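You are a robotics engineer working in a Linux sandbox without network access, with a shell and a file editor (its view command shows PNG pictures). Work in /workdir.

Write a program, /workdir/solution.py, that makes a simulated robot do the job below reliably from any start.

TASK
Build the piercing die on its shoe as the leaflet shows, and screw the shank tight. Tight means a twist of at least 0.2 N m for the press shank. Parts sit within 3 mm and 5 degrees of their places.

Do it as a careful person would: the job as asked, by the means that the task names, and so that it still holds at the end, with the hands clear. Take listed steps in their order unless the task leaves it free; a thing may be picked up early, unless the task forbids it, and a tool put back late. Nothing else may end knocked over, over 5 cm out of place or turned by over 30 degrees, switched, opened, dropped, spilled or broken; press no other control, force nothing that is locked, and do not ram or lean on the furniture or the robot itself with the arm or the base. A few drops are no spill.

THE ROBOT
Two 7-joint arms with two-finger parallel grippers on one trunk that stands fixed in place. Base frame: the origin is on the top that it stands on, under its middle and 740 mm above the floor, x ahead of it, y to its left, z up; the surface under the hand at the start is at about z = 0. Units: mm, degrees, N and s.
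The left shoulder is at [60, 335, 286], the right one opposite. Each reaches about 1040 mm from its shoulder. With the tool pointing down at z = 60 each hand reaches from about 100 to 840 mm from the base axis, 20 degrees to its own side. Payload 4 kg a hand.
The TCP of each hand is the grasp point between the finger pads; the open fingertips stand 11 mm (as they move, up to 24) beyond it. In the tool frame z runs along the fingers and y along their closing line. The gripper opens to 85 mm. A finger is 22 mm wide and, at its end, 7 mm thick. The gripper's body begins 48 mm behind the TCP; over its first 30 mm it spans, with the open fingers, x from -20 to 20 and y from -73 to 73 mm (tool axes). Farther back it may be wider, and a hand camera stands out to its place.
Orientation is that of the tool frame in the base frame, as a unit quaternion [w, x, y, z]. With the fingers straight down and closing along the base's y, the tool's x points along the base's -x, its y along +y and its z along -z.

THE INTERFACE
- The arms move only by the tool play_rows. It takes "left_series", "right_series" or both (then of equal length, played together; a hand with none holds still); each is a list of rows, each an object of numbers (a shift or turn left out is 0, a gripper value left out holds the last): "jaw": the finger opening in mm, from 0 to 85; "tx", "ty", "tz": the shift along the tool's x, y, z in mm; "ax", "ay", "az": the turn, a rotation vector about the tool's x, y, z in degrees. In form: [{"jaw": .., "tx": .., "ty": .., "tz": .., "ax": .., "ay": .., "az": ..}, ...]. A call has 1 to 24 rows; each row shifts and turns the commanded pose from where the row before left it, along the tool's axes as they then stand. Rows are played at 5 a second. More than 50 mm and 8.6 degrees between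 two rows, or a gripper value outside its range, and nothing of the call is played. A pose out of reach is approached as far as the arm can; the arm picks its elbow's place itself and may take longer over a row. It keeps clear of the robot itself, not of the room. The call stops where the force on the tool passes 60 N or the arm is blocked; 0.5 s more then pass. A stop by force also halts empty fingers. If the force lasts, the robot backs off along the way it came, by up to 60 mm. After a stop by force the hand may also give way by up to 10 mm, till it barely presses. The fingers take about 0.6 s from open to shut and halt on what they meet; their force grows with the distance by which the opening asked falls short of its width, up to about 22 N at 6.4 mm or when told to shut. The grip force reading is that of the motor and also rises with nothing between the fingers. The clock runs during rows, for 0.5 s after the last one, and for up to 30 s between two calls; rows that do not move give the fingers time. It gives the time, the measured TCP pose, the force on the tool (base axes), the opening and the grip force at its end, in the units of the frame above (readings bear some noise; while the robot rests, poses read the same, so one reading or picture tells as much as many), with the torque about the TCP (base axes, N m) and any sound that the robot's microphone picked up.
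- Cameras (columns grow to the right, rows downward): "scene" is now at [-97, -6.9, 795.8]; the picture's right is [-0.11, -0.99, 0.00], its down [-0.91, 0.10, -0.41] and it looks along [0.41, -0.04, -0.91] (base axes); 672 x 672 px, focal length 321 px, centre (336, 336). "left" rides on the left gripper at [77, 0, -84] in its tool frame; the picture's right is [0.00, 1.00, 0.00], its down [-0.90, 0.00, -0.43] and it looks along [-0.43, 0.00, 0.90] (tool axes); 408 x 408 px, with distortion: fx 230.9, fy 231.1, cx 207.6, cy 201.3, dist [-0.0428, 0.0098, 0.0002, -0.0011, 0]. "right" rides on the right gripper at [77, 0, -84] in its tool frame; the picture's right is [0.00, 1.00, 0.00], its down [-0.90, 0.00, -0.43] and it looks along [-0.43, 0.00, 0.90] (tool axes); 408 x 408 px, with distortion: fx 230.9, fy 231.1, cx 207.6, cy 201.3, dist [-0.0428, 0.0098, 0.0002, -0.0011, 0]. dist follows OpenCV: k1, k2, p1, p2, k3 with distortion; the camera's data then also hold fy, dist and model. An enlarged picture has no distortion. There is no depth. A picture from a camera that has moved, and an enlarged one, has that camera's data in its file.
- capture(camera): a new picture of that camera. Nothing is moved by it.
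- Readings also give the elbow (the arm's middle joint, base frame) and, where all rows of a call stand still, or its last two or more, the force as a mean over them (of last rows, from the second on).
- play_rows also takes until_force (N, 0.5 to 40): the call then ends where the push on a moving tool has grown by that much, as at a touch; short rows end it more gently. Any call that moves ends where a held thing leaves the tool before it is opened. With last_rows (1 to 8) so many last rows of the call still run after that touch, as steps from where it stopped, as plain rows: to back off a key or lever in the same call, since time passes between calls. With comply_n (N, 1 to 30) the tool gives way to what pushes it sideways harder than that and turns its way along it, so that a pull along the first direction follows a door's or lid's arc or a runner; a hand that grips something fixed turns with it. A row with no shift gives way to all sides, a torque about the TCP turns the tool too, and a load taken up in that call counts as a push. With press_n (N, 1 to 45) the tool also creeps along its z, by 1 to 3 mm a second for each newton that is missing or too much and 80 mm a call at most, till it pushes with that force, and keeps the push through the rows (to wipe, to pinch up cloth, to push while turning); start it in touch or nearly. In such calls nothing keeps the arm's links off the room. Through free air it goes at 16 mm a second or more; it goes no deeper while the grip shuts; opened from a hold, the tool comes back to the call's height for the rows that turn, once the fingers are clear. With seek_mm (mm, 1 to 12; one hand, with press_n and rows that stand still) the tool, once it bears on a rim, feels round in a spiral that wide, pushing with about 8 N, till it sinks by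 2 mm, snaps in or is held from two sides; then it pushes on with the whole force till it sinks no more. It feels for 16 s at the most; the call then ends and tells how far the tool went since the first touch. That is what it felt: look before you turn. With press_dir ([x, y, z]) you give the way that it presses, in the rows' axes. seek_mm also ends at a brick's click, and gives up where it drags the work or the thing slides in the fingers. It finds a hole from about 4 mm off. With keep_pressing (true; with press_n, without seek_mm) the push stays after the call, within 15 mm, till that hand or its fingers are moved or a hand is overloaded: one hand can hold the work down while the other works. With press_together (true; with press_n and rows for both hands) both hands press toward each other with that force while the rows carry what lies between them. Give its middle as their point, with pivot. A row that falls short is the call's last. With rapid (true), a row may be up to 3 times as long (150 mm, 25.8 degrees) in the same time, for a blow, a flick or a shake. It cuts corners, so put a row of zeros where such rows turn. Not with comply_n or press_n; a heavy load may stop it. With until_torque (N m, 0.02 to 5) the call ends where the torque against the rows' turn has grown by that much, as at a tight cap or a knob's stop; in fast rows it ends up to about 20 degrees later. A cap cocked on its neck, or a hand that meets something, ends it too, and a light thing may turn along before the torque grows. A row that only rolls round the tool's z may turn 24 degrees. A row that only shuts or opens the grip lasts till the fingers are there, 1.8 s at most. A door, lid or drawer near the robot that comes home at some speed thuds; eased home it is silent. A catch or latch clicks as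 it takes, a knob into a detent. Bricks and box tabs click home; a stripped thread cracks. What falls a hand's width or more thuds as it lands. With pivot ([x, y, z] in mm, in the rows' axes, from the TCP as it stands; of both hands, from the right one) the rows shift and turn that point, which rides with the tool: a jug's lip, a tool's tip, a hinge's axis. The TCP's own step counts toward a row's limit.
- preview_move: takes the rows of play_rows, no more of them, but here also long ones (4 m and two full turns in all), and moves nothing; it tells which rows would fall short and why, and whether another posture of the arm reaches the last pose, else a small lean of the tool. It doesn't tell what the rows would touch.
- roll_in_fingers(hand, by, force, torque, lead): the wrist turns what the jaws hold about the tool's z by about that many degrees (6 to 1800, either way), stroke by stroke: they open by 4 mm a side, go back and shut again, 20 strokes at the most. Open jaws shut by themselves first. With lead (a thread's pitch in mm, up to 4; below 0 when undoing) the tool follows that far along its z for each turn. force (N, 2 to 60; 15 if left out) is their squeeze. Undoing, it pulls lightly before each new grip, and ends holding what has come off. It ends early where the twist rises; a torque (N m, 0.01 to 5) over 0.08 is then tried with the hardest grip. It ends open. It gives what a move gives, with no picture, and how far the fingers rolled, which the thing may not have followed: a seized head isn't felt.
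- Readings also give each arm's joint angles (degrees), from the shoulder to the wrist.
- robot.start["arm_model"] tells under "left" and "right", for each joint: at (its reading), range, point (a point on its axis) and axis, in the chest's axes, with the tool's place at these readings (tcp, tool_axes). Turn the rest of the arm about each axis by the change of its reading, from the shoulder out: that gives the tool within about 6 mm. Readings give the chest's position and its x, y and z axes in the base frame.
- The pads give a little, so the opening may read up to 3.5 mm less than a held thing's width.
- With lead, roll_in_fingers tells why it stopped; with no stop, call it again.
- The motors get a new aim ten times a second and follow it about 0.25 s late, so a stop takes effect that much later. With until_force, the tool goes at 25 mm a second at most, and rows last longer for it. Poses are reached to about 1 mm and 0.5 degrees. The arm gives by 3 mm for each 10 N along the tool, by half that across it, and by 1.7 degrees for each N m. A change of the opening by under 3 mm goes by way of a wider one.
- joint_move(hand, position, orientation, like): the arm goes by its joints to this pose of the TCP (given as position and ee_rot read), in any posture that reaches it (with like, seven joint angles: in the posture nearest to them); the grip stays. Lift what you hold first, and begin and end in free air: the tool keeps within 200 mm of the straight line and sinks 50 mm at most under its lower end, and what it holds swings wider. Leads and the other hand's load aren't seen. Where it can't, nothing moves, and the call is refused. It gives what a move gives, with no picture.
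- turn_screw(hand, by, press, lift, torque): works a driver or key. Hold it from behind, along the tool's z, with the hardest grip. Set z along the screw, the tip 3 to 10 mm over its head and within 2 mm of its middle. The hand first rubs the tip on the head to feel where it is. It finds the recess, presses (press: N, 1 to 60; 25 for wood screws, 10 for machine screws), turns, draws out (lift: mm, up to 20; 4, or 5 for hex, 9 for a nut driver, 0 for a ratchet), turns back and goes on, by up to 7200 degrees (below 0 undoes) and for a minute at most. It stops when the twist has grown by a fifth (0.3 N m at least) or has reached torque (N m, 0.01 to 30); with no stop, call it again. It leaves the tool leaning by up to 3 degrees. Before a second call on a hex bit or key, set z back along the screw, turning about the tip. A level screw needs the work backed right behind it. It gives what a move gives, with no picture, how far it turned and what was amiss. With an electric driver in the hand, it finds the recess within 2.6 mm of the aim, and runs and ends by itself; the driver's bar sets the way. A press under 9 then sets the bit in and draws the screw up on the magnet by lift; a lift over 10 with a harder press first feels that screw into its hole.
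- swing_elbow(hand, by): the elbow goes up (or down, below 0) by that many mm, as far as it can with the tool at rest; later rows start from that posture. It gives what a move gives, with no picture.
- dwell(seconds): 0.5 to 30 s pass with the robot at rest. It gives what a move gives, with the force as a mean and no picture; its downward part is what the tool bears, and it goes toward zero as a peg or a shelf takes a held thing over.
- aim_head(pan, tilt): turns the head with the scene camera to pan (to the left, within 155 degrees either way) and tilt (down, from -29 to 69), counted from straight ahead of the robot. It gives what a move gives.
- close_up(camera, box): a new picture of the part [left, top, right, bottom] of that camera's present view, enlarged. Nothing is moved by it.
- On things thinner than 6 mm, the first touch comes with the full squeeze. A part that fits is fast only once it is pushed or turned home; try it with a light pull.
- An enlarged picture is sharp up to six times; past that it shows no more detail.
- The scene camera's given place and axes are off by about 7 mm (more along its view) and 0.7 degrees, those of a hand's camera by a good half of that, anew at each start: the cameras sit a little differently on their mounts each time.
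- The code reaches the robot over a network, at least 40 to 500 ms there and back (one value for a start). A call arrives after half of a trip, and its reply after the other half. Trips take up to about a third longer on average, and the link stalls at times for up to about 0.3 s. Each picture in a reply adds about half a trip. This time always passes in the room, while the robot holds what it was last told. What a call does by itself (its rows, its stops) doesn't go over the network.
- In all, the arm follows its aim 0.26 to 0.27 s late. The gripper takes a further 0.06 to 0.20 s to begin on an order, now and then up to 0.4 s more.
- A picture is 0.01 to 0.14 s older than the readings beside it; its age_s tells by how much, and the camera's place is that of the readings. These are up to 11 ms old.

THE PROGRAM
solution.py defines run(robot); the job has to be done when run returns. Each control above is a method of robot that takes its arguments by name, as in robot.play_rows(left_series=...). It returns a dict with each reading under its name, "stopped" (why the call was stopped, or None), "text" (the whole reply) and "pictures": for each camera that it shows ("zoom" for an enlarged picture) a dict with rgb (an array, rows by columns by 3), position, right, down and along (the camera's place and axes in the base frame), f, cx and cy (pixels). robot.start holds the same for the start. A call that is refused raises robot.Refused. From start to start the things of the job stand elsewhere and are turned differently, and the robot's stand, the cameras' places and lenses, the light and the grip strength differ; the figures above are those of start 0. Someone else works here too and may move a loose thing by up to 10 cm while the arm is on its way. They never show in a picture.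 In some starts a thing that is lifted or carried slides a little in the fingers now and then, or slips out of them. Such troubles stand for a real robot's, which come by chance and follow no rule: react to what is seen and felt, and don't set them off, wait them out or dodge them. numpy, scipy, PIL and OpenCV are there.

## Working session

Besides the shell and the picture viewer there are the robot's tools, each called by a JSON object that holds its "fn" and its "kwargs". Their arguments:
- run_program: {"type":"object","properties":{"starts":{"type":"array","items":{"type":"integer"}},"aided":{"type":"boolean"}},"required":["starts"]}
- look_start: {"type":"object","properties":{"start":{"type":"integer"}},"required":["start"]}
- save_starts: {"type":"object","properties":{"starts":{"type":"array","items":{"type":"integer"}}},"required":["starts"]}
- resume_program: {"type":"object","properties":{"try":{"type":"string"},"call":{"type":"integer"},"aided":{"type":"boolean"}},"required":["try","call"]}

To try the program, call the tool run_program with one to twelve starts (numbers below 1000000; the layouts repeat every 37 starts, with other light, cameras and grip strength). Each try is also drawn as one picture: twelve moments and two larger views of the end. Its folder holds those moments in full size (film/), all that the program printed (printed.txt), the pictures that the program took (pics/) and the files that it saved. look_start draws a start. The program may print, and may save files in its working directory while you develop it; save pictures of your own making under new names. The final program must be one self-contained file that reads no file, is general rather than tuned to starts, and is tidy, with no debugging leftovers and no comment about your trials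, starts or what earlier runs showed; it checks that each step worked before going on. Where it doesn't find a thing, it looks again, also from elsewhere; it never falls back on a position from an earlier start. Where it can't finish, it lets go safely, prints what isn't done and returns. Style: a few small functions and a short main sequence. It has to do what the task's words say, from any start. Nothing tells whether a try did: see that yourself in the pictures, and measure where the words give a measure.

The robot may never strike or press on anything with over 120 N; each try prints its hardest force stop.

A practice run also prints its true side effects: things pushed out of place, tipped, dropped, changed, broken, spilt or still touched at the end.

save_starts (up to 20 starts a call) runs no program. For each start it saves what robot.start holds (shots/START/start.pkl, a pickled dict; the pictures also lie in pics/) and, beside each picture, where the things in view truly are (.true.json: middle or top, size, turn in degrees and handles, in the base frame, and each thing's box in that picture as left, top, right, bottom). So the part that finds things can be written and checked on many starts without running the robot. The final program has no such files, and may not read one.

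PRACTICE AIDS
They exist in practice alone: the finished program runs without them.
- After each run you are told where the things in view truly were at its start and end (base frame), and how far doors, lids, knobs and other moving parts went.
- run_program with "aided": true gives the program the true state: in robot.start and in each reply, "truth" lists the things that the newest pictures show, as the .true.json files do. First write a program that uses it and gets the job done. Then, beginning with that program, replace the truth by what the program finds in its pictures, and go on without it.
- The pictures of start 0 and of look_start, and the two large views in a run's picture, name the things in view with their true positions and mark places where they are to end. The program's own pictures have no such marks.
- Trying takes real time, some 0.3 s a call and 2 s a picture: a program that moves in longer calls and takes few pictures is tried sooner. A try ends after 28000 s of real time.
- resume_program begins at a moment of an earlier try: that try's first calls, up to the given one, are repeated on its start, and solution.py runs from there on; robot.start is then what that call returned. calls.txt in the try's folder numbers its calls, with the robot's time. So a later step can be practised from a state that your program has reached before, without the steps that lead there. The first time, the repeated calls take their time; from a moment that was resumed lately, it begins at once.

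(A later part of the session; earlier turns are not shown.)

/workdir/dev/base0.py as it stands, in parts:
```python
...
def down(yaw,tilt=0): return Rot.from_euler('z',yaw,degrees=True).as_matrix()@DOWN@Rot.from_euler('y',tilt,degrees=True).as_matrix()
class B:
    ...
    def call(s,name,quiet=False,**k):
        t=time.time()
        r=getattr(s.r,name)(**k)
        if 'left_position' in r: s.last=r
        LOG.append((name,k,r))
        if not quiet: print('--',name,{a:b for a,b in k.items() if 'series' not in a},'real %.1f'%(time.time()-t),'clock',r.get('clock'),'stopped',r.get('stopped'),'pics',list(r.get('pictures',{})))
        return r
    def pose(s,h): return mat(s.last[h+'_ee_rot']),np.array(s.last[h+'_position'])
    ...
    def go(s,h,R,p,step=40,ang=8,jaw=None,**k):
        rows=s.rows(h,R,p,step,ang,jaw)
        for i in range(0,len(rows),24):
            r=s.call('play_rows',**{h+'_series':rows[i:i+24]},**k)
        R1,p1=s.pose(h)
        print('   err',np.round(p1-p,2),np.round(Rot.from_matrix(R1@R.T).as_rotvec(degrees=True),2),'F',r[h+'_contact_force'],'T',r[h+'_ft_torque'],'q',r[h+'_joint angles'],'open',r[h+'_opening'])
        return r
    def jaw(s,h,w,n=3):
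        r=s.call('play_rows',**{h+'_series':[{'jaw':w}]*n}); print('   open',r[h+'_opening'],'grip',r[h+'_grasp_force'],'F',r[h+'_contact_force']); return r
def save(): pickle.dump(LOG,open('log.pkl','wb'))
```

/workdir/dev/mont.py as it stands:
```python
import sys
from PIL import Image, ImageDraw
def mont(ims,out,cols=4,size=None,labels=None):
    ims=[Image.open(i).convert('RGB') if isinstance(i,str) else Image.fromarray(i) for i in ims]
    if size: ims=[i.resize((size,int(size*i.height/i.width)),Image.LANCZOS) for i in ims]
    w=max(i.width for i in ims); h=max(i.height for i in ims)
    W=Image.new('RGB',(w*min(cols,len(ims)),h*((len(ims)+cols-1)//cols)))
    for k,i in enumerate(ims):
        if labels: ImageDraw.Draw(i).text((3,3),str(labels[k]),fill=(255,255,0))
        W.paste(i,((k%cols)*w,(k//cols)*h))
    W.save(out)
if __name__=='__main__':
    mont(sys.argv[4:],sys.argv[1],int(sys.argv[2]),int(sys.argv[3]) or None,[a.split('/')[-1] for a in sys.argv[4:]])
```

View /tmp/m.png

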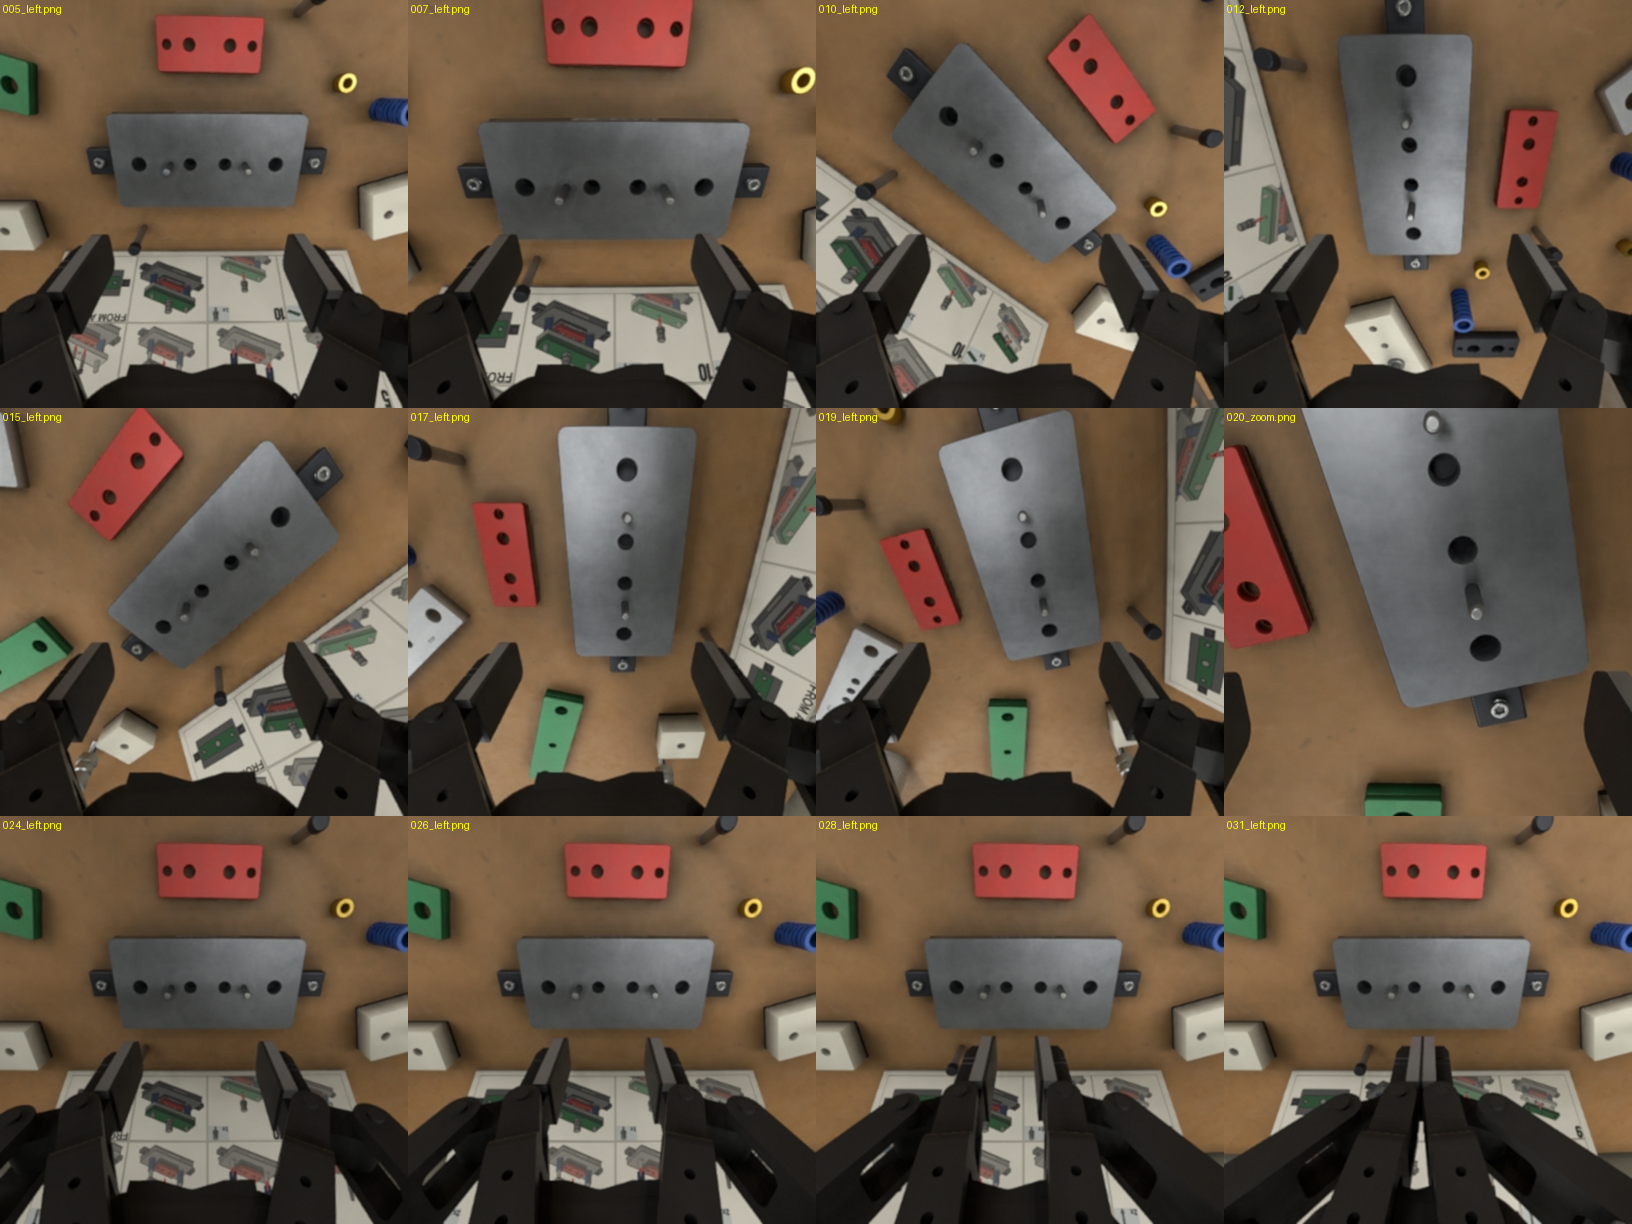

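```bash
cd /workdir; cat >> dev/base0.py <<'EOF'
def proj(pic,P):
    d=np.atleast_2d(P)-pic['position']; c=d@np.array([pic['right'],pic['down'],pic['along']]).T
    x,y=c[:,0]/c[:,2],c[:,1]/c[:,2]
    if 'dist' in pic:
        k1,k2,p1,p2,k3=pic['dist']; r2=x*x+y*y; g=1+k1*r2+k2*r2*r2+k3*r2**3
        x,y=x*g+2*p1*x*y+p2*(r2+2*x*x),y*g+p1*(r2+2*y*y)+2*p2*x*y
    return np.c_[pic['f']*x+pic['cx'],pic.get('fy',pic['f'])*y+pic['cy']]
def zoomat(b,h,P,size,pic=None):
    if pic is None: pic=b.call('capture',camera=h,quiet=True)['pictures'][h]
    u=proj(pic,P)[0]; w=max(34,size/2*pic['f']/((np.array(P)-pic['position'])@pic['along']))
    u=np.clip(u,w,pic['rgb'].shape[0]-w)
    b.call('close_up',camera=h,box=[int(u[0]-w),int(u[1]-w),int(u[0]-w)+int(2*w),int(u[1]-w)+int(2*w)],quiet=True); return pic
EOF
cat > dev/e2.py <<'EOF'
def run(robot):
    b=B(robot)
    T={}
    for t in robot.start['truth']: T.setdefault(t['name'],[]).append(t)
    def visit(h,P,top,size,yaw=0,extra=()):
        P=np.array(P,float)
        b.go(h,b.pose(h)[0],[*b.pose(h)[1][:2],220])
        b.go(h,down(yaw),[P[0],P[1],220])
        R=down(yaw)
        b.go(h,R,np.array([P[0],P[1],max(top+50,110)])-R[:,0]*70); pic=zoomat(b,h,[P[0],P[1],top],size)
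        for e in extra: zoomat(b,h,e,45,pic)
        R=down(yaw,-30)
        c=np.array([P[0],P[1],P[2]]); d=R@np.array([-0.43,0,0.9])
        p=c-d*(170 if top<100 else 230)-R@np.array([77,0,-84]); p[2]=max(p[2],max(top+40,95))
        b.go(h,R,p); pic=zoomat(b,h,c,size*1.2 if top<100 else 140)
        for e in extra: zoomat(b,h,e,45,pic)
    try:
        visit('left',T['die button'][0]['centre'],16,40)
        visit('left',T['die spring'][0]['centre'],50,60)
        visit('left',T['round punch'][1]['centre'],57,60)
        visit('left',T['die block'][0]['centre'],16,120)
        visit('left',T['guide pillar'][1]['centre'],135,40,extra=[[426,270,38]])
        visit('left',T['stripper bridge'][0]['centre'],14,120)
        visit('left',[375,-50,30],30,240,extra=[[375,-8,50],[375,25,30]])
        b.go('left',down(0),[400,250,300])
        visit('right',T['top plate'][0]['centre'],16,220,extra=[[285,-321,16]])
        visit('right',T['press shank'][0]['centre'],68,70)
        b.go('right',down(0),[300,-200,250])
        b.go('right',down(0),[230,-150,150]); zoomat(b,'right',[119,-150,16],220)
    finally: save()
EOF
cat dev/base0.py dev/e2.py > solution.py
```

```text
(no output)
```

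{"fn": "run_program", "kwargs": {"starts": [0], "aided": true}}

```text
start 0: the program ran to its end; ended at 76 s after 85 calls; force stops 0; side effects: none; picture: runs/004_start0/film.png
truly, at the start (base frame, mm): guide pillar middle [412.0, 313.0, 74.0], turned -72.0 degrees; die button middle [304.0, 107.0, 8.0], turned -121.0 degrees; die spring middle [330.0, 161.0, 25.0], turned -26.0 degrees; round punch middle [488.0, -128.0, 29.0], turned 9.0 degrees; guide pillar middle [426.0, 270.0, 74.0], turned -72.0 degrees; die button middle [116.0, 76.0, 8.0], turned -37.0 degrees; die spring middle [157.0, -34.0, 25.0], turned -67.0 degrees; round punch middle [241.0, 49.0, 29.0], turned -157.0 degrees; die block middle [284.0, 267.0, 8.0], turned 177.0 degrees; stripper bridge middle [272.0, -38.0, 7.0], turned -91.0 degrees; punch plate middle [119.0, -150.0, 8.0], turned -140.0 degrees; top plate middle [285.0, -321.0, 8.0], turned -106.0 degrees; press shank middle [458.0, -369.0, 34.0], turned -85.0 degrees; shank holder middle [475.0, -300.0, 17.0], turned -90.0 degrees; pillar holder middle [430.0, 256.0, 17.0], turned -72.0 degrees; leaflet middle [624.0, -40.0, 133.0], turned -90.0 degrees
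truly, at the end (base frame, mm): guide pillar middle [412.0, 313.0, 74.0], turned -72.0 degrees; die button middle [304.0, 107.0, 8.0], turned -121.0 degrees; die spring middle [330.0, 161.0, 25.0], turned -26.0 degrees; round punch middle [488.0, -128.0, 29.0], turned 9.0 degrees; guide pillar middle [426.0, 270.0, 74.0], turned -72.0 degrees; die button middle [116.0, 76.0, 8.0], turned -37.0 degrees; die spring middle [157.0, -34.0, 25.0], turned -67.0 degrees; round punch middle [241.0, 49.0, 29.0], turned -157.0 degrees; die block middle [284.0, 267.0, 8.0], turned 177.0 degrees; stripper bridge middle [272.0, -38.0, 7.0], turned -91.0 degrees; punch plate middle [119.0, -150.0, 8.0], turned -140.0 degrees; top plate middle [285.0, -321.0, 8.0], turned -106.0 degrees; press shank middle [458.0, -369.0, 34.0], turned -85.0 degrees; pillar holder middle [430.0, 256.0, 17.0], turned -72.0 degrees; shank holder middle [475.0, -300.0, 17.0], turned -90.0 degrees; leaflet middle [624.0, -40.0, 133.0], turned -90.0 degrees
.23  0.  ] F [0.4, 0.1, 0.0] T [-0.02, 0.05, 0.0] q [64.8, 45.6, 36.5, 83.5, -29.3, 60.3, 157.9] open 85.1
-- play_rows {} real 0.9 clock 52.1 stopped None pics []
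   err [ 0.32  0.1  -0.7 ] [-0.06  0.09  0.22] F [0.3, 0.5, -0.6] T [-0.03, 0.0, 0.0] q [107.8, 46.0, 56.1, 115.5, -25.2, 22.8, 135.9] open 85.1
-- play_rows {} real 1.8 clock 55.7 stopped None pics []
   err [-2.5  0.6  0.4] [-0.23  0.11  0.11] F [0.8, -0.3, -0.1] T [0.01, 0.01, 0.0] q [58.8, 7.8, 52.8, 102.3, -6.7, 73.2, 175.7] open 85.1
-- play_rows {} real 0.8 clock 57.0 stopped None pics []
   err [-0.6 -1.  -1.2] [0.   0.23 0.  ] F [0.0, -0.9, -0.3] T [0.02, -0.02, 0.01] q [-46.7, 42.4, -83.5, 103.3, 43.7, 75.9, 132.4] open 85.5
-- play_rows {} real 1.0 clock 58.6 stopped None pics []
   err [-1.1 -0.1  0.9] [ 0.   -0.23  0.  ] F [0.1, -0.5, 0.0] T [0.01, -0.02, -0.02] q [-75.0, 34.7, -110.4, 127.6, 35.0, 69.7, 127.1] open 85.5
-- play_rows {} real 1.5 clock 60.1 stopped None pics []
   err [ 0.6  1.2 -0.7] [0.   0.34 0.  ] F [0.5, 0.0, 0.1] T [0.0, 0.02, 0.02] q [-48.9, 43.0, -76.1, 128.4, 54.2, 54.4, 118.5] open 85.5
-- play_rows {} real 1.0 clock 62.0 stopped None pics []
   err [65.52  0.9   9.7 ] [ 0.11 19.22  0.03] F [-0.7, -0.5, -0.6] T [-0.05, -0.02, 0.04] q [-54.7, 41.3, -85.8, 144.8, 73.2, 48.4, 94.1] open 85.5
-- play_rows {} real 0.9 clock 63.8 stopped None pics []
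   err [-1.5  0.2  0.6] [-0.11 -0.24 -0.01] F [0.2, 0.3, -0.1] T [0.02, 0.01, 0.03] q [-74.1, 39.2, -116.3, 131.3, 46.9, 67.4, 115.4] open 85.5
-- play_rows {} real 1.3 clock 65.3 stopped None pics []
   err [ 0.8 -1.5 -0.6] [0.34 0.34 0.23] F [0.0, 0.0, -0.3] T [0.0, 0.05, 0.01] q [-53.6, 50.4, -90.2, 100.3, 50.3, 83.6, 135.8] open 85.5
-- play_rows {} real 1.3 clock 67.5 stopped None pics []
   err [0.5 0.3 1.2] [-0.34 -0.23 -0.34] F [-0.2, 0.1, 0.7] T [-0.01, 0.05, 0.0] q [-43.7, 60.2, -77.2, 96.2, 61.2, 76.0, 134.1] open 85.5
-- play_rows {} real 1.4 clock 70.4 stopped None pics []
   err [0.42 0.   0.1 ] [-0.06 -0.02  0.22] F [0.4, -0.1, -0.4] T [0.0, 0.0, 0.0] q [-61.6, 56.1, -85.7, 145.1, 106.9, 58.4, 84.7] open 85.5
-- play_rows {} real 1.9 clock 73.7 stopped None pics []
   err [ 1.   0.  -0.8] [ 0.34 -0.11 -0.23] F [0.9, 0.1, 0.1] T [-0.02, -0.05, 0.01] q [-40.3, 38.0, -105.8, 117.2, 37.3, 77.5, 101.2] open 85.5
-- play_rows {} real 1.0 clock 75.1 stopped None pics []
   err [-1.9 -1.4 -0.1] [-0.34 -0.11  0.23] F [-0.2, 0.3, 0.1] T [0.01, 0.01, 0.0] q [-15.8, 33.3, -87.1, 132.8, 42.8, 54.3, 80.8] open 85.5
```

```bash
cd /workdir; ls runs/004_start0/pics/*zoom.png | wc -l; python3 dev/mont.py /tmp/m.png 5 0 $(ls runs/004_start0/pics/*zoom.png | head -15);  python3 dev/mont.py /tmp/m2.png 4 0 $(ls runs/004_start0/pics/*zoom.png | tail -n +16)
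```

```text
27
```

View /tmp/m.png

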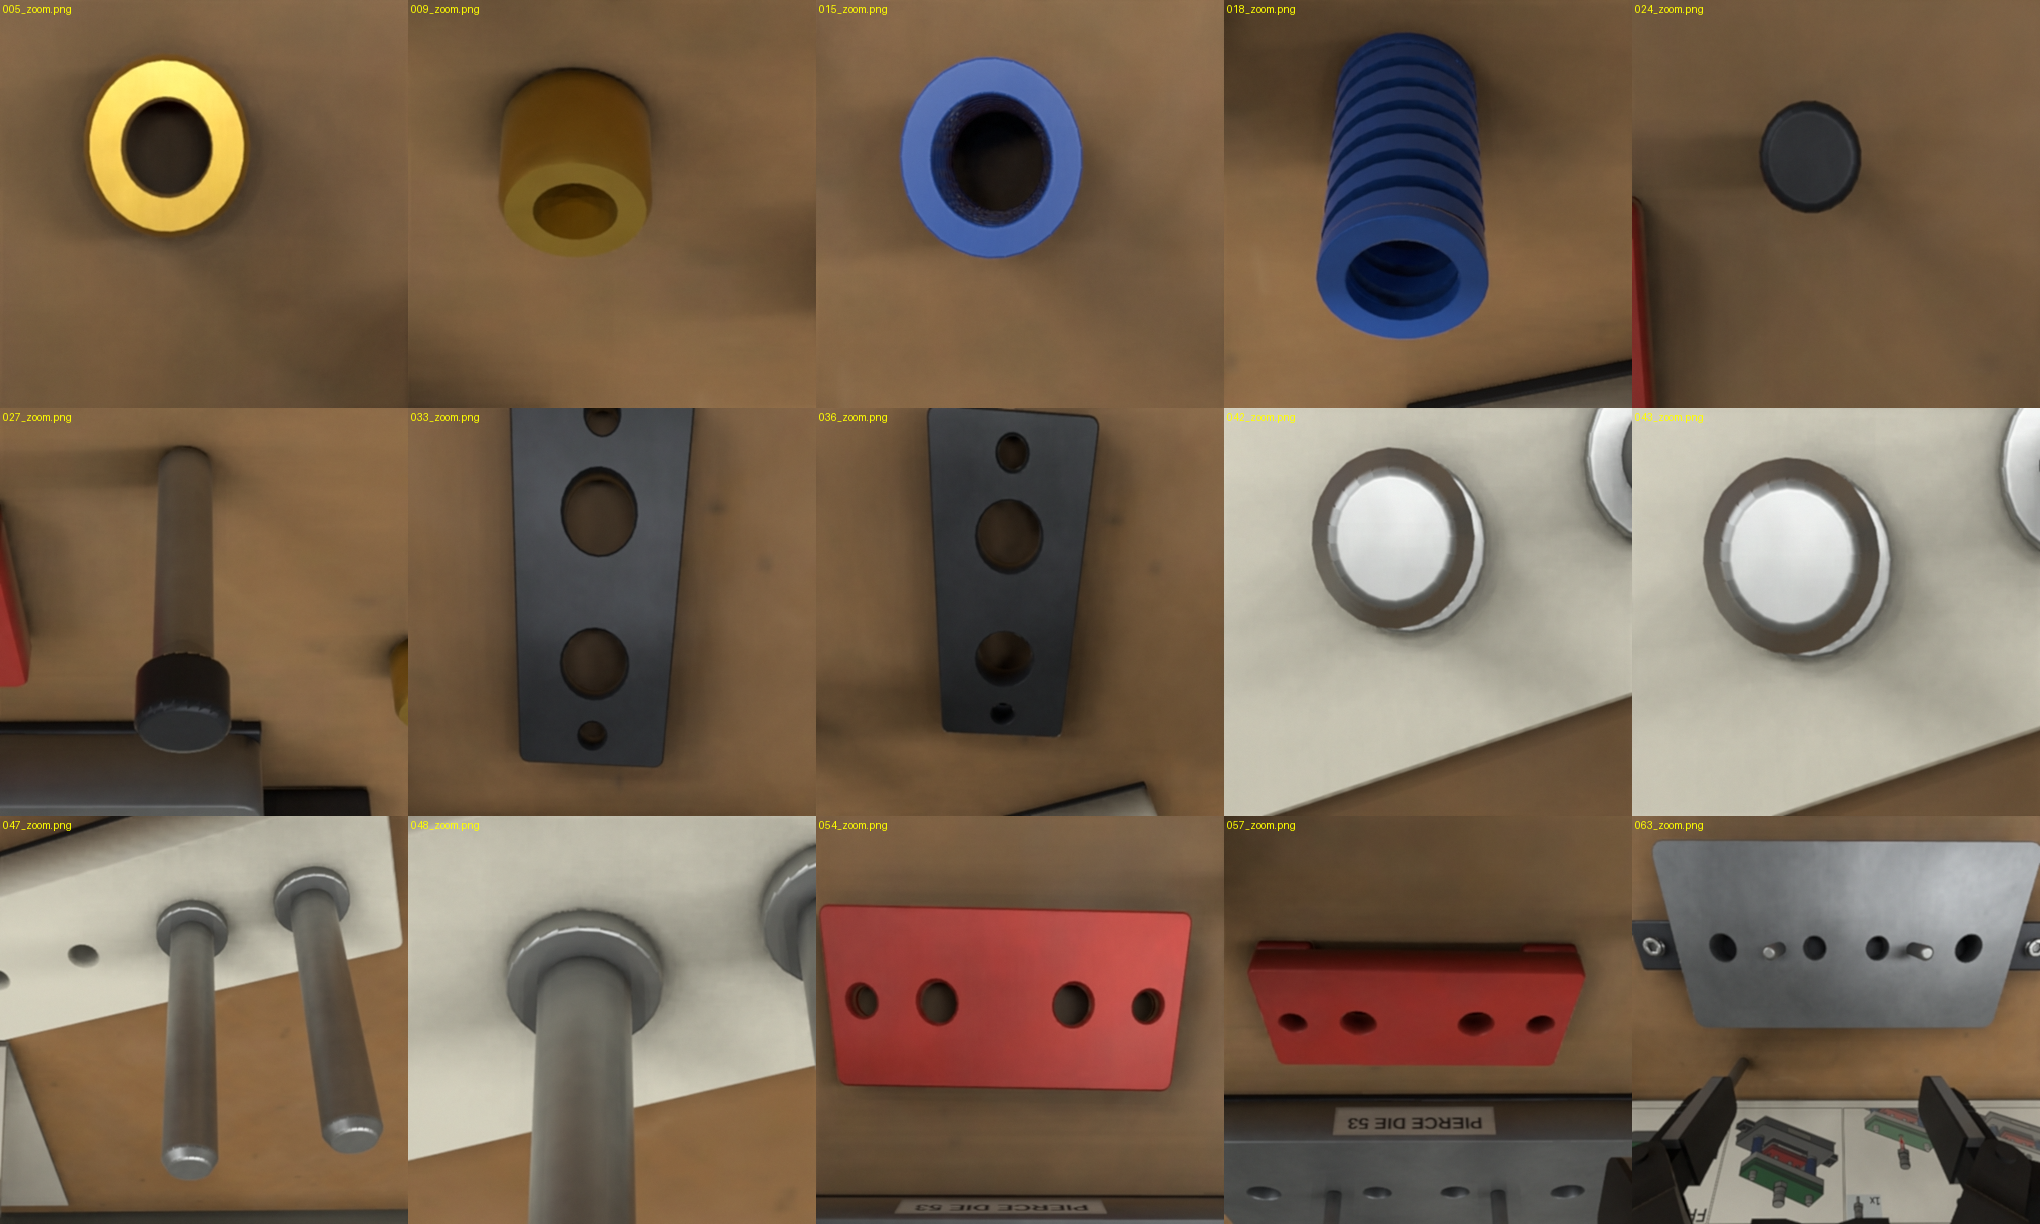

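View /tmp/m2.png

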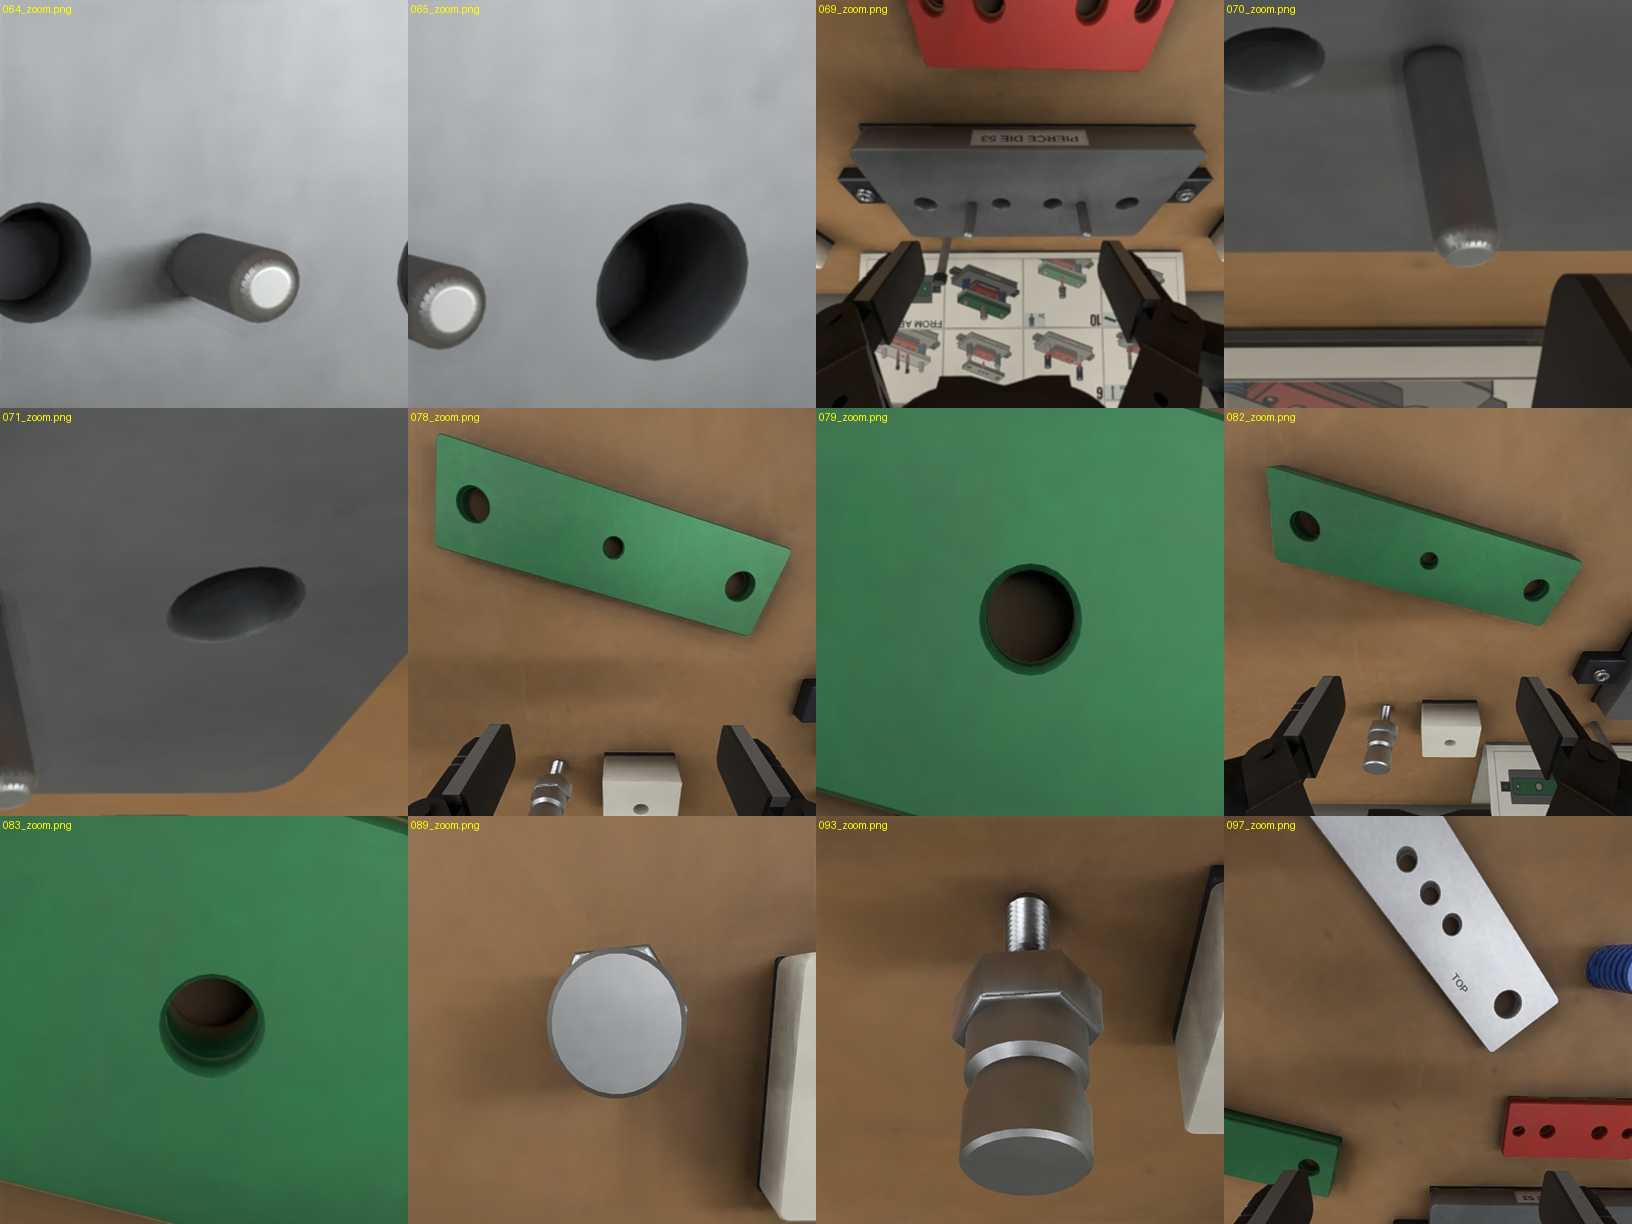

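```bash
cd /workdir; cat > dev/v0.py <<'EOF'
import numpy as np, cv2, pickle
from scipy.spatial.transform import Rotation as Rot
from scipy.optimize import least_squares
from scipy import ndimage as ndi
class View:
    def __init__(s,pic,fix=np.zeros(6)):
        s.pic=pic; s.rgb=pic['rgb']
        R=np.array([pic['right'],pic['down'],pic['along']]).T
        u,_,vt=np.linalg.svd(R); s.R0=u@vt; s.p0=np.array(pic['position'],float)
        s.setfix(fix); s.img=s.rgb.astype(np.float32)
    def setfix(s,fix):
        s.p=s.p0+s.R0@fix[:3]; s.R=s.R0@Rot.from_rotvec(np.radians(fix[3:6])).as_matrix()
    def project(s,P):
        pic=s.pic; c=(np.atleast_2d(P)-s.p)@s.R
        x,y=c[:,0]/c[:,2],c[:,1]/c[:,2]
        if 'dist' in pic:
            k1,k2,p1,p2,k3=pic['dist']; r2=x*x+y*y; g=1+k1*r2+k2*r2*r2+k3*r2**3
            x,y=x*g+2*p1*x*y+p2*(r2+2*x*x),y*g+p1*(r2+2*y*y)+2*p2*x*y
        return np.c_[pic['f']*x+pic['cx'],pic.get('fy',pic['f'])*y+pic['cy']]-0.5
    def plane(s,uv,z):
        pic=s.pic; uv=np.atleast_2d(uv).astype(float)+0.5
        K=np.array([[pic['f'],0,pic['cx']],[0,pic.get('fy',pic['f']),pic['cy']],[0,0,1]])
        n=cv2.undistortPoints(uv[:,None],K,np.array(pic.get('dist',[0.]*5),float))[:,0]
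        d=np.c_[n,np.ones(len(n))]@s.R.T
        return s.p+d*((z-s.p[2])/d[:,2])[:,None]
def circle(c,r,n=40):
    a=np.linspace(0,2*np.pi,n,endpoint=False); N=np.c_[np.cos(a),np.sin(a),0*a]
    return np.array(c,float)+r*N, np.c_[-N[:,1],N[:,0],0*a]
def line(a,b,n=20):
    a,b=np.array(a,float),np.array(b,float); t=np.linspace(0,1,n)[:,None]
    return a+t*(b-a), np.tile((b-a)/np.linalg.norm(b-a),(n,1))
def edges(v,P,T,reach):
    u=v.project(P); t=v.project(P+0.1*T)-u; n=np.c_[t[:,1],-t[:,0]]; n/=np.linalg.norm(n,axis=1)[:,None]
    s=np.arange(-reach-1,reach+1.01,0.5)
    g=(u[:,None]+s[None,:,None]*n[:,None]).astype(np.float32)
    prof=cv2.remap(v.img,g[...,0],g[...,1],cv2.INTER_CUBIC,borderMode=cv2.BORDER_REPLICATE)
    d=np.linalg.norm(ndi.gaussian_filter1d(prof,1.2,axis=1,order=1),axis=2)
    k=np.argmax(d[:,2:-2],1)+2; i=np.arange(len(k)); a,b,c=d[i,k-1],d[i,k],d[i,k+1]
    off=s[k]+0.5*np.clip(0.5*(a-c)/np.minimum(a-2*b+c,-1e-6),-1,1)
    ok=(u>4).all(1)&(u<v.img.shape[0]-4).all(1)&(b>1.5)&(b>=a)&(b>=c)
    return u+off[:,None]*n,n,ok
def Rz(a): return Rot.from_euler('z',a,degrees=True).as_matrix()
EOF
cat > /tmp/c.py <<'EOF'
import sys; sys.path.insert(0,'/workdir/dev')
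from v0 import *
L=pickle.load(open('/workdir/runs/003_start0/log.pkl','rb'))
V=[View(r['pictures']['left']) for n,k,r in L if n=='capture'][:8]
V+= [View(r['pictures']['zoom']) for n,k,r in L if n=='close_up']
L2=pickle.load(open('/workdir/runs/004_start0/log.pkl','rb'))
Z=[View(r['pictures']['zoom']) for n,k,r in L2 if n=='close_up']
V+=[Z[14],Z[17]]
for uv in [(139,164),(190,164),(225,164),(276,164),(107,114),(308,114),(296,207)]: print(V[0].plane(uv,30).round(1))
def model(x):
    cx,cy,z,yaw,a,b,ra,rb,L,W=x
    parts=[circle([s*a,0,0],ra,24) for s in(1,-1)]+[circle([s*b,0,0],rb,24) for s in(1,-1)]
    parts+=[line([-80,s*W,0],[80,s*W,0]) for s in(1,-1)]+[line([s*L,-40,0],[s*L,40,0],10) for s in(1,-1)]
    P=np.vstack([p for p,t in parts]);T=np.vstack([t for p,t in parts]); R=Rz(yaw)
    return P@R.T+[cx,cy,z],T@R.T
x=np.r_[np.zeros(6),375,-50,30,90,75,19,8,6.5,105,55]
x[6:8]=V[0].plane([(139,164),(276,164)],30).mean(0)[:2]
for reach,vs in ((6,V[:1]),(7,V[:8]),(4,V[:8]),(2,V[:8]),(4,V),(2,V),(2,V)):
    for v in V: v.setfix(x[:6])
    E=[edges(v,*model(x[6:]),reach) for v in vs]
    def res(y):
        P,T=model(y[6:]); out=[]
        for v,(m,n,ok) in zip(vs,E):
            v.setfix(y[:6]); out.append(((v.project(P)-m)*n).sum(1)*ok)
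        return np.r_[np.concatenate(out),y[:3]/4,y[3:6]/0.4,(y[8]-30)/5]
    x=least_squares(res,x,loss='cauchy',f_scale=0.5 if reach<5 else 2).x
    r=res(x)[:-7].reshape(len(vs),-1); print(x.round(2)); 
print(np.median(abs(r),1).round(2))
# per view shoe pose
for v,(m,n,ok) in zip(V,E):
    def res(y):
        P,T=model(np.r_[y,x[10:]]); return ((v.project(P)-m)*n).sum(1)*ok
    y=least_squares(res,x[6:10],loss='cauchy',f_scale=0.5).x; print((y-x[6:10]).round(2), np.median(abs(res(y))).round(2))
np.save('/tmp/fixL.npy',x[:6])
EOF
python3 /tmp/c.py
```

```text
[[ 383.  -122.3   30. ]]
[[383.1 -64.5  30. ]]
[[383. -25.  30.]]
[[382.8  33.   30. ]]
[[ 329.2 -149.3   30. ]]
[[328.8  60.   30. ]]
[[437.5  65.1  30. ]]
[ 0.000e+00  0.000e+00 -1.000e-02  8.000e-02  1.900e-01  9.000e-02
  3.827e+02 -4.443e+01  2.999e+01  8.994e+01  7.742e+01  1.979e+01
  7.930e+00  6.950e+00  1.069e+02  5.404e+01]
[-2.0200e+00  4.8500e+00 -7.2200e+00  1.6000e-01  4.7000e-01  2.8000e-01
  3.8492e+02 -4.4730e+01  3.4090e+01  8.9840e+01  7.8870e+01  2.0170e+01
  7.9600e+00  6.6400e+00  1.0877e+02  5.5060e+01]
[-1.4000e-01  5.5500e+00 -2.0500e+00  4.1000e-01  1.6000e-01  1.3600e+00
  3.8638e+02 -4.3440e+01  3.0620e+01  8.8630e+01  7.8400e+01  2.0100e+01
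  8.2200e+00  7.0500e+00  1.0824e+02  5.4630e+01]
[ 8.2000e-01  6.4500e+00 -2.0600e+00  3.9000e-01  1.3000e-01  1.4200e+00
  3.8730e+02 -4.2590e+01  3.0900e+01  8.8540e+01  7.8450e+01  2.0080e+01
  8.1900e+00  7.0600e+00  1.0828e+02  5.4680e+01]
[ 2.5200e+00  5.3000e+00  5.2800e+00  2.5000e-01  6.3000e-01  3.0000e-02
  3.8991e+02 -3.9610e+01  2.4680e+01  9.0160e+01  7.8260e+01  2.0020e+01
  8.1400e+00  6.9600e+00  1.0800e+02  5.4560e+01]
[ 3.0000e+00  5.1700e+00  5.8600e+00  2.2000e-01  5.9000e-01  3.0000e-02
  3.9010e+02 -3.9280e+01  2.4410e+01  9.0130e+01  7.8180e+01  2.0020e+01
  8.3700e+00  7.2100e+00  1.0778e+02  5.4500e+01]
[ 3.0100e+00  5.1900e+00  5.8700e+00  2.2000e-01  5.9000e-01  3.0000e-02
  3.9011e+02 -3.9270e+01  2.4420e+01  9.0130e+01  7.8180e+01  2.0030e+01
  8.3800e+00  7.2200e+00  1.0777e+02  5.4490e+01]
[0.15 0.34 0.25 0.16 0.33 0.29 0.14 0.15 0.23 0.16 0.22]
[-0.14 -0.21  0.01 -0.06] 0.15
[-0.25  0.24 -0.14 -0.07] 0.14
[ 0.23 -0.01  0.27 -0.05] 0.15
[-0.13 -0.   -0.06  0.1 ] 0.13
[ 0.27 -0.26  0.38  0.05] 0.15
[-0.19  0.18 -0.65  0.04] 0.12
[ 0.07 -0.12 -0.17 -0.01] 0.13
[ 0.    0.03  0.37 -0.06] 0.14
[ 0.03  0.01 -0.17  0.01] 0.16
[ 0.01 -0.03  0.13  0.01] 0.13
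[-0.28  0.04  0.12 -0.24] 0.24
```

```bash
cd /workdir; cat > /tmp/c2.py <<'EOF'
import sys; sys.path.insert(0,'/workdir/dev')
from v0 import *
np.set_printoptions(suppress=True,linewidth=200)
fix=np.load('/tmp/fixL.npy')
L2=pickle.load(open('/workdir/runs/004_start0/log.pkl','rb'))
Z=[View(r['pictures']['zoom'],fix) for n,k,r in L2 if n=='close_up']
def fitc(v,uv,ruv,z,name):
    c=v.plane(uv,z)[0]; r=np.linalg.norm(v.plane([uv[0]+ruv,uv[1]],z)[0]-c); x=np.r_[c[:2],r]
    for reach in (6,3,2):
        m,n,ok=edges(v,*circle([x[0],x[1],z],x[2],60),reach)
        f=lambda y:((v.project(circle([y[0],y[1],z],y[2],60)[0])-m)*n).sum(1)*ok
        x=least_squares(f,x,loss='cauchy').x
    print(name,x.round(2),'dia %.2f'%(2*x[2]),np.median(abs(f(x))).round(2)); return x
fitc(Z[0],(167,146),78,16,'button top outer'); fitc(Z[0],(167,146),45,16,'button inner')
fitc(Z[2],(175,157),90,50,'spring outer'); fitc(Z[2],(175,157),60,50,'spring inner')
fitc(Z[4],(178,156),50,56,'punch outer');fitc(Z[4],(178,156),43,57,'punch top')
for uv,r in (((191,103),38),((186,255),34),((184,328),14)): fitc(Z[6],uv,r,16,'block hole')
fitc(Z[8],(169,130),57,135,'pillar top');fitc(Z[8],(169,130),82,130,'pillar outer')
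for uv,r in (((46,184),16),((121,186),21),((257,188),21),((332,190),16)): fitc(Z[12],uv,r,14,'stripper hole')
fitc(Z[16],(264,281),75,24.4,'pillar hole')
for z in (52,55,57,60): fitc(Z[15],(267,282),23,z,'dowel top %d'%z)
def tri(vs):
    A=np.zeros((3,3));b=np.zeros(3)
    for v,uv in vs:
        d=v.plane(uv,0)[0]-v.p; d/=np.linalg.norm(d); M=np.eye(3)-np.outer(d,d); A+=M;b+=M@v.p
    return np.linalg.solve(A,b)
print('dowel top',tri([(Z[15],(267,282)),(Z[18],(243,254))]))
# heights along a vertical axis from side views
def zat(v,xy,rows,r):
    zs=np.arange(-5,140,0.1); d=(v.p[:2]-xy); d/=np.linalg.norm(d)
    u=v.project(np.c_[np.tile(xy+d*r,(len(zs),1)),zs]); return [round(float(zs[np.argmin(abs(u[:,1]-w))]),1) for w in rows]
print('punch head bottom',zat(Z[5],np.array([241,49.]),[244,300],7.5), 'foot',zat(Z[5],np.array([241,49.]),[38],5))
print('collar',zat(Z[11],np.array([426,270.]),[93,113],13.5))
w=Z[11].plane([(128,200),(225,200)],45); print('pillar dia',np.linalg.norm(w[0]-w[1]))
w=Z[5].plane([(157,120),(213,120)],17); print('punch dia',np.linalg.norm(w[0]-w[1]))
for v in Z[20:]: v.setfix(np.zeros(6))
for uv,r in (((65,95),17),((205,139),11),((332,178),15)): fitc(Z[20],uv,r,16,'top hole')
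fitc(Z[21],(214,211),51,16,'top mid')
fitc(Z[24],(209,207),65,68,'shank top');fitc(Z[24],(209,207),70,66.5,'shank outer')
for uv,r in (((183,43),11),((206,77),11),((228,108),10),((284,187),14)): fitc(Z[26],uv,r,16,'pp hole')
xy=np.array([458,-369.]); print('shank',zat(Z[25],xy,[77],5),zat(Z[25],xy,[135,181],13.5),zat(Z[25],xy,[226,240,312,322],12.5))
w=Z[25].plane([(191,105),(233,105)],10); print('thread dia',np.linalg.norm(w[0]-w[1]))
EOF
python3 /tmp/c2.py; python3 - <<'EOF'
import pickle,numpy as np
np.set_printoptions(suppress=True,precision=2,linewidth=200)
from scipy.spatial.transform import Rotation as Rot
for s in (0,1,4,12):
    d=pickle.load(open(f'/workdir/shots/{s}/start.pkl','rb'))
    for h in('left','right'):
        m=d['arm_model'][h]; P=np.array(m['point']);A=np.array(m['axis']);q=np.radians(m['at'])
        R=np.eye(3);t=np.zeros(3);P0=[];A0=[]
        for i in range(7):
            p=R@P[i]+t;a=R@A[i];P0.append(p);A0.append(a)
            Ri=Rot.from_rotvec(-q[i]*a/np.linalg.norm(a)).as_matrix();R=Ri@R;t=Ri@(t-p)+p
        if s==0: print(np.array(P0).ravel(),np.array(A0).ravel())
        print(s,h,R@m['tcp']+t,(R@np.array(m['tool_axes']).T).ravel(), np.array(P0)[[1,3,5]].ravel())
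EOF
```

```text
button top outer [304.01 106.88   8.99] dia 17.98 0.08
button inner [304.01 106.88   5.33] dia 10.65 0.06
spring outer [329.95 160.97  12.98] dia 25.96 0.33
spring inner [329.93 161.05   8.75] dia 17.51 0.18
punch outer [240.87  49.67   7.37] dia 14.75 0.12
punch top [240.86  49.76   6.06] dia 12.13 0.3
block hole [263.72 268.04  10.64] dia 21.29 0.06
block hole [303.6  266.14  10.63] dia 21.26 0.08
block hole [325.5  265.08   4.87] dia 9.74 0.1
pillar top [425.5  270.53   5.34] dia 10.68 0.27
pillar outer [425.54 270.43   8.02] dia 16.05 0.2
stripper hole [271.66 -79.67   4.86] dia 9.73 0.08
stripper hole [271.94 -57.73   6.25] dia 12.49 0.09
stripper hole [272.45 -17.74   6.27] dia 12.54 0.05
stripper hole [272.72   4.27   4.85] dia 9.71 0.04
pillar hole [389.67  39.04   8.85] dia 17.70 0.14
dowel top 52 [389.71   3.47   2.25] dia 4.49 0.19
dowel top 55 [389.4    2.41   2.2 ] dia 4.40 0.19
dowel top 57 [389.2    1.69   2.17] dia 4.33 0.19
dowel top 60 [388.89   0.62   2.12] dia 4.24 0.19
dowel top [389.01934918   2.17496695  53.92793371]
punch head bottom [47.0, 57.0] foot [-0.0]
collar [32.5, 37.7]
pillar dia 16.237355155897102
punch dia 9.787039873359616
top hole [ 264.69 -394.73    8.8 ] dia 17.59 0.07
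top hole [ 285.7  -320.26    6.06] dia 12.12 0.08
top hole [ 306.79 -245.27    8.86] dia 17.73 0.07
top mid [ 285.68 -320.22    6.22] dia 12.44 0.12
shank top [ 458.1  -368.48   11.4 ] dia 22.81 0.07
shank outer [ 457.6  -368.4    12.02] dia 24.03 0.59
pp hole [ 104.13 -161.09    5.77] dia 11.54 0.08
pp hole [ 119.33 -148.2     5.77] dia 11.55 0.05
pp hole [ 134.56 -135.33    5.78] dia 11.55 0.04
pp hole [178.75 -97.89   8.84] dia 17.67 0.06
shank [1.4] [26.6, 38.4] [48.3, 51.5, 66.7, 68.7]
thread dia 9.101981593762039
[  60.    330.   -128.3    59.96  335.4    -0.     59.99  341.79  210.46   60.01  335.39  420.77   59.95  329.04  629.15   60.02  328.85  735.14   60.    328.68  902.54] [ 0.  0. -1. -0.  1.  0.  0.  0.  1. -0.  1. -0.  0.  0.  1.  0.  1. -0.  0.  0.  1.]
0 left [  59.97  328.68 1044.64] [-1. -0.  0.  0. -1.  0.  0.  0.  1.] [ 59.96 335.4   -0.    60.01 335.39 420.77  60.02 328.85 735.14]
[  60.   -330.   -128.3    59.99 -335.32   -0.     60.02 -341.74  210.44   60.01 -335.25  420.78   60.   -328.87  629.22   60.05 -328.74  735.17   60.04 -328.58  902.57] [ 0.  0.  1.  0.  1.  0.  0. -0. -1.  0.  1. -0. -0. -0. -1.  0.  1. -0. -0. -0. -1.]
0 right [  59.95 -328.52 1044.67] [-1. -0.  0.  0. -1.  0.  0.  0.  1.] [  59.99 -335.32   -0.     60.01 -335.25  420.78   60.05 -328.74  735.17]
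1 left [  59.93  328.62 1044.57] [-1.  0.  0. -0. -1. -0.  0. -0.  1.] [ 59.96 335.33  -0.    60.03 335.36 420.8   59.98 328.77 735.07]
1 right [  60.16 -328.52 1044.62] [-1. -0.  0.  0. -1.  0.  0.  0.  1.] [  60.02 -335.42   -0.     60.03 -335.34  420.8    60.06 -328.83  735.12]
4 left [  60.09  328.62 1044.72] [-1. -0. -0.  0. -1. -0. -0. -0.  1.] [ 60.03 335.41   0.    60.   335.34 420.84  60.06 328.75 735.22]
4 right [  60.   -328.56 1044.57] [-1. -0. -0.  0. -1.  0. -0.  0.  1.] [  60.03 -335.37    0.     60.04 -335.4   420.74   59.97 -328.78  735.07]
12 left [  60.14  328.6  1044.64] [-1. -0.  0.  0. -1.  0.  0.  0.  1.] [ 60.   335.38   0.    60.02 335.33 420.83  60.08 328.73 735.14]
12 right [  59.92 -328.56 1044.53] [-1.  0.  0. -0. -1.  0.  0.  0.  1.] [  60.01 -335.39    0.     60.02 -335.32  420.74   59.98 -328.76  735.03]
```

```bash
cd /workdir
cat > dev/e3.py <<'EOF'
def tip(w): return 11+np.sqrt(57.15**2-(w/2-5)**2)-43.1
def run(robot):
    b=B(robot); h='left'
    def step(d,n=1,**k):
        R,p=b.pose(h); t=R.T@np.array(d,float)/n
        r=b.call('play_rows',quiet=True,**{h+'_series':[dict(tx=t[0],ty=t[1],tz=t[2])]*n},**k)
        print('step',d,k,'moved',np.round(b.pose(h)[1]-p,2),'at',b.pose(h)[1],r[h+'_ee_rot'],'F',r[h+'_contact_force'],r.get(h+'_mean force'),r['stopped'],r['clock'])
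        return r
    try:
        b.go(h,down(0),[330,380,120])
        for d in ([0,0,0],[0,0,0],[0.3,0,0],[0.3,0,0],[0.3,0,0],[-0.3,0,0],[-0.3,0,0],[-0.3,0,0],[0,1,0],[0,-1,0],[0,0,1],[0,0,-1],[0,0,-1],[5,0,0],[-5,0,0],[0,0,0]): step(d)
        step([0,0,0],3)
        for w in (85,54,25,0):
            b.jaw(h,w); b.go(h,down(0),[330,380,35])
            r=step([0,0,-30],15,until_force=4)
            if w==85: print(r['text'])
            step([0,0,0],3); step([0,0,-1]); step([0,0,0],3); step([0,0,10])
    finally: save()
EOF
cat dev/base0.py dev/e3.py > solution.py
```

```text
(no output)
```

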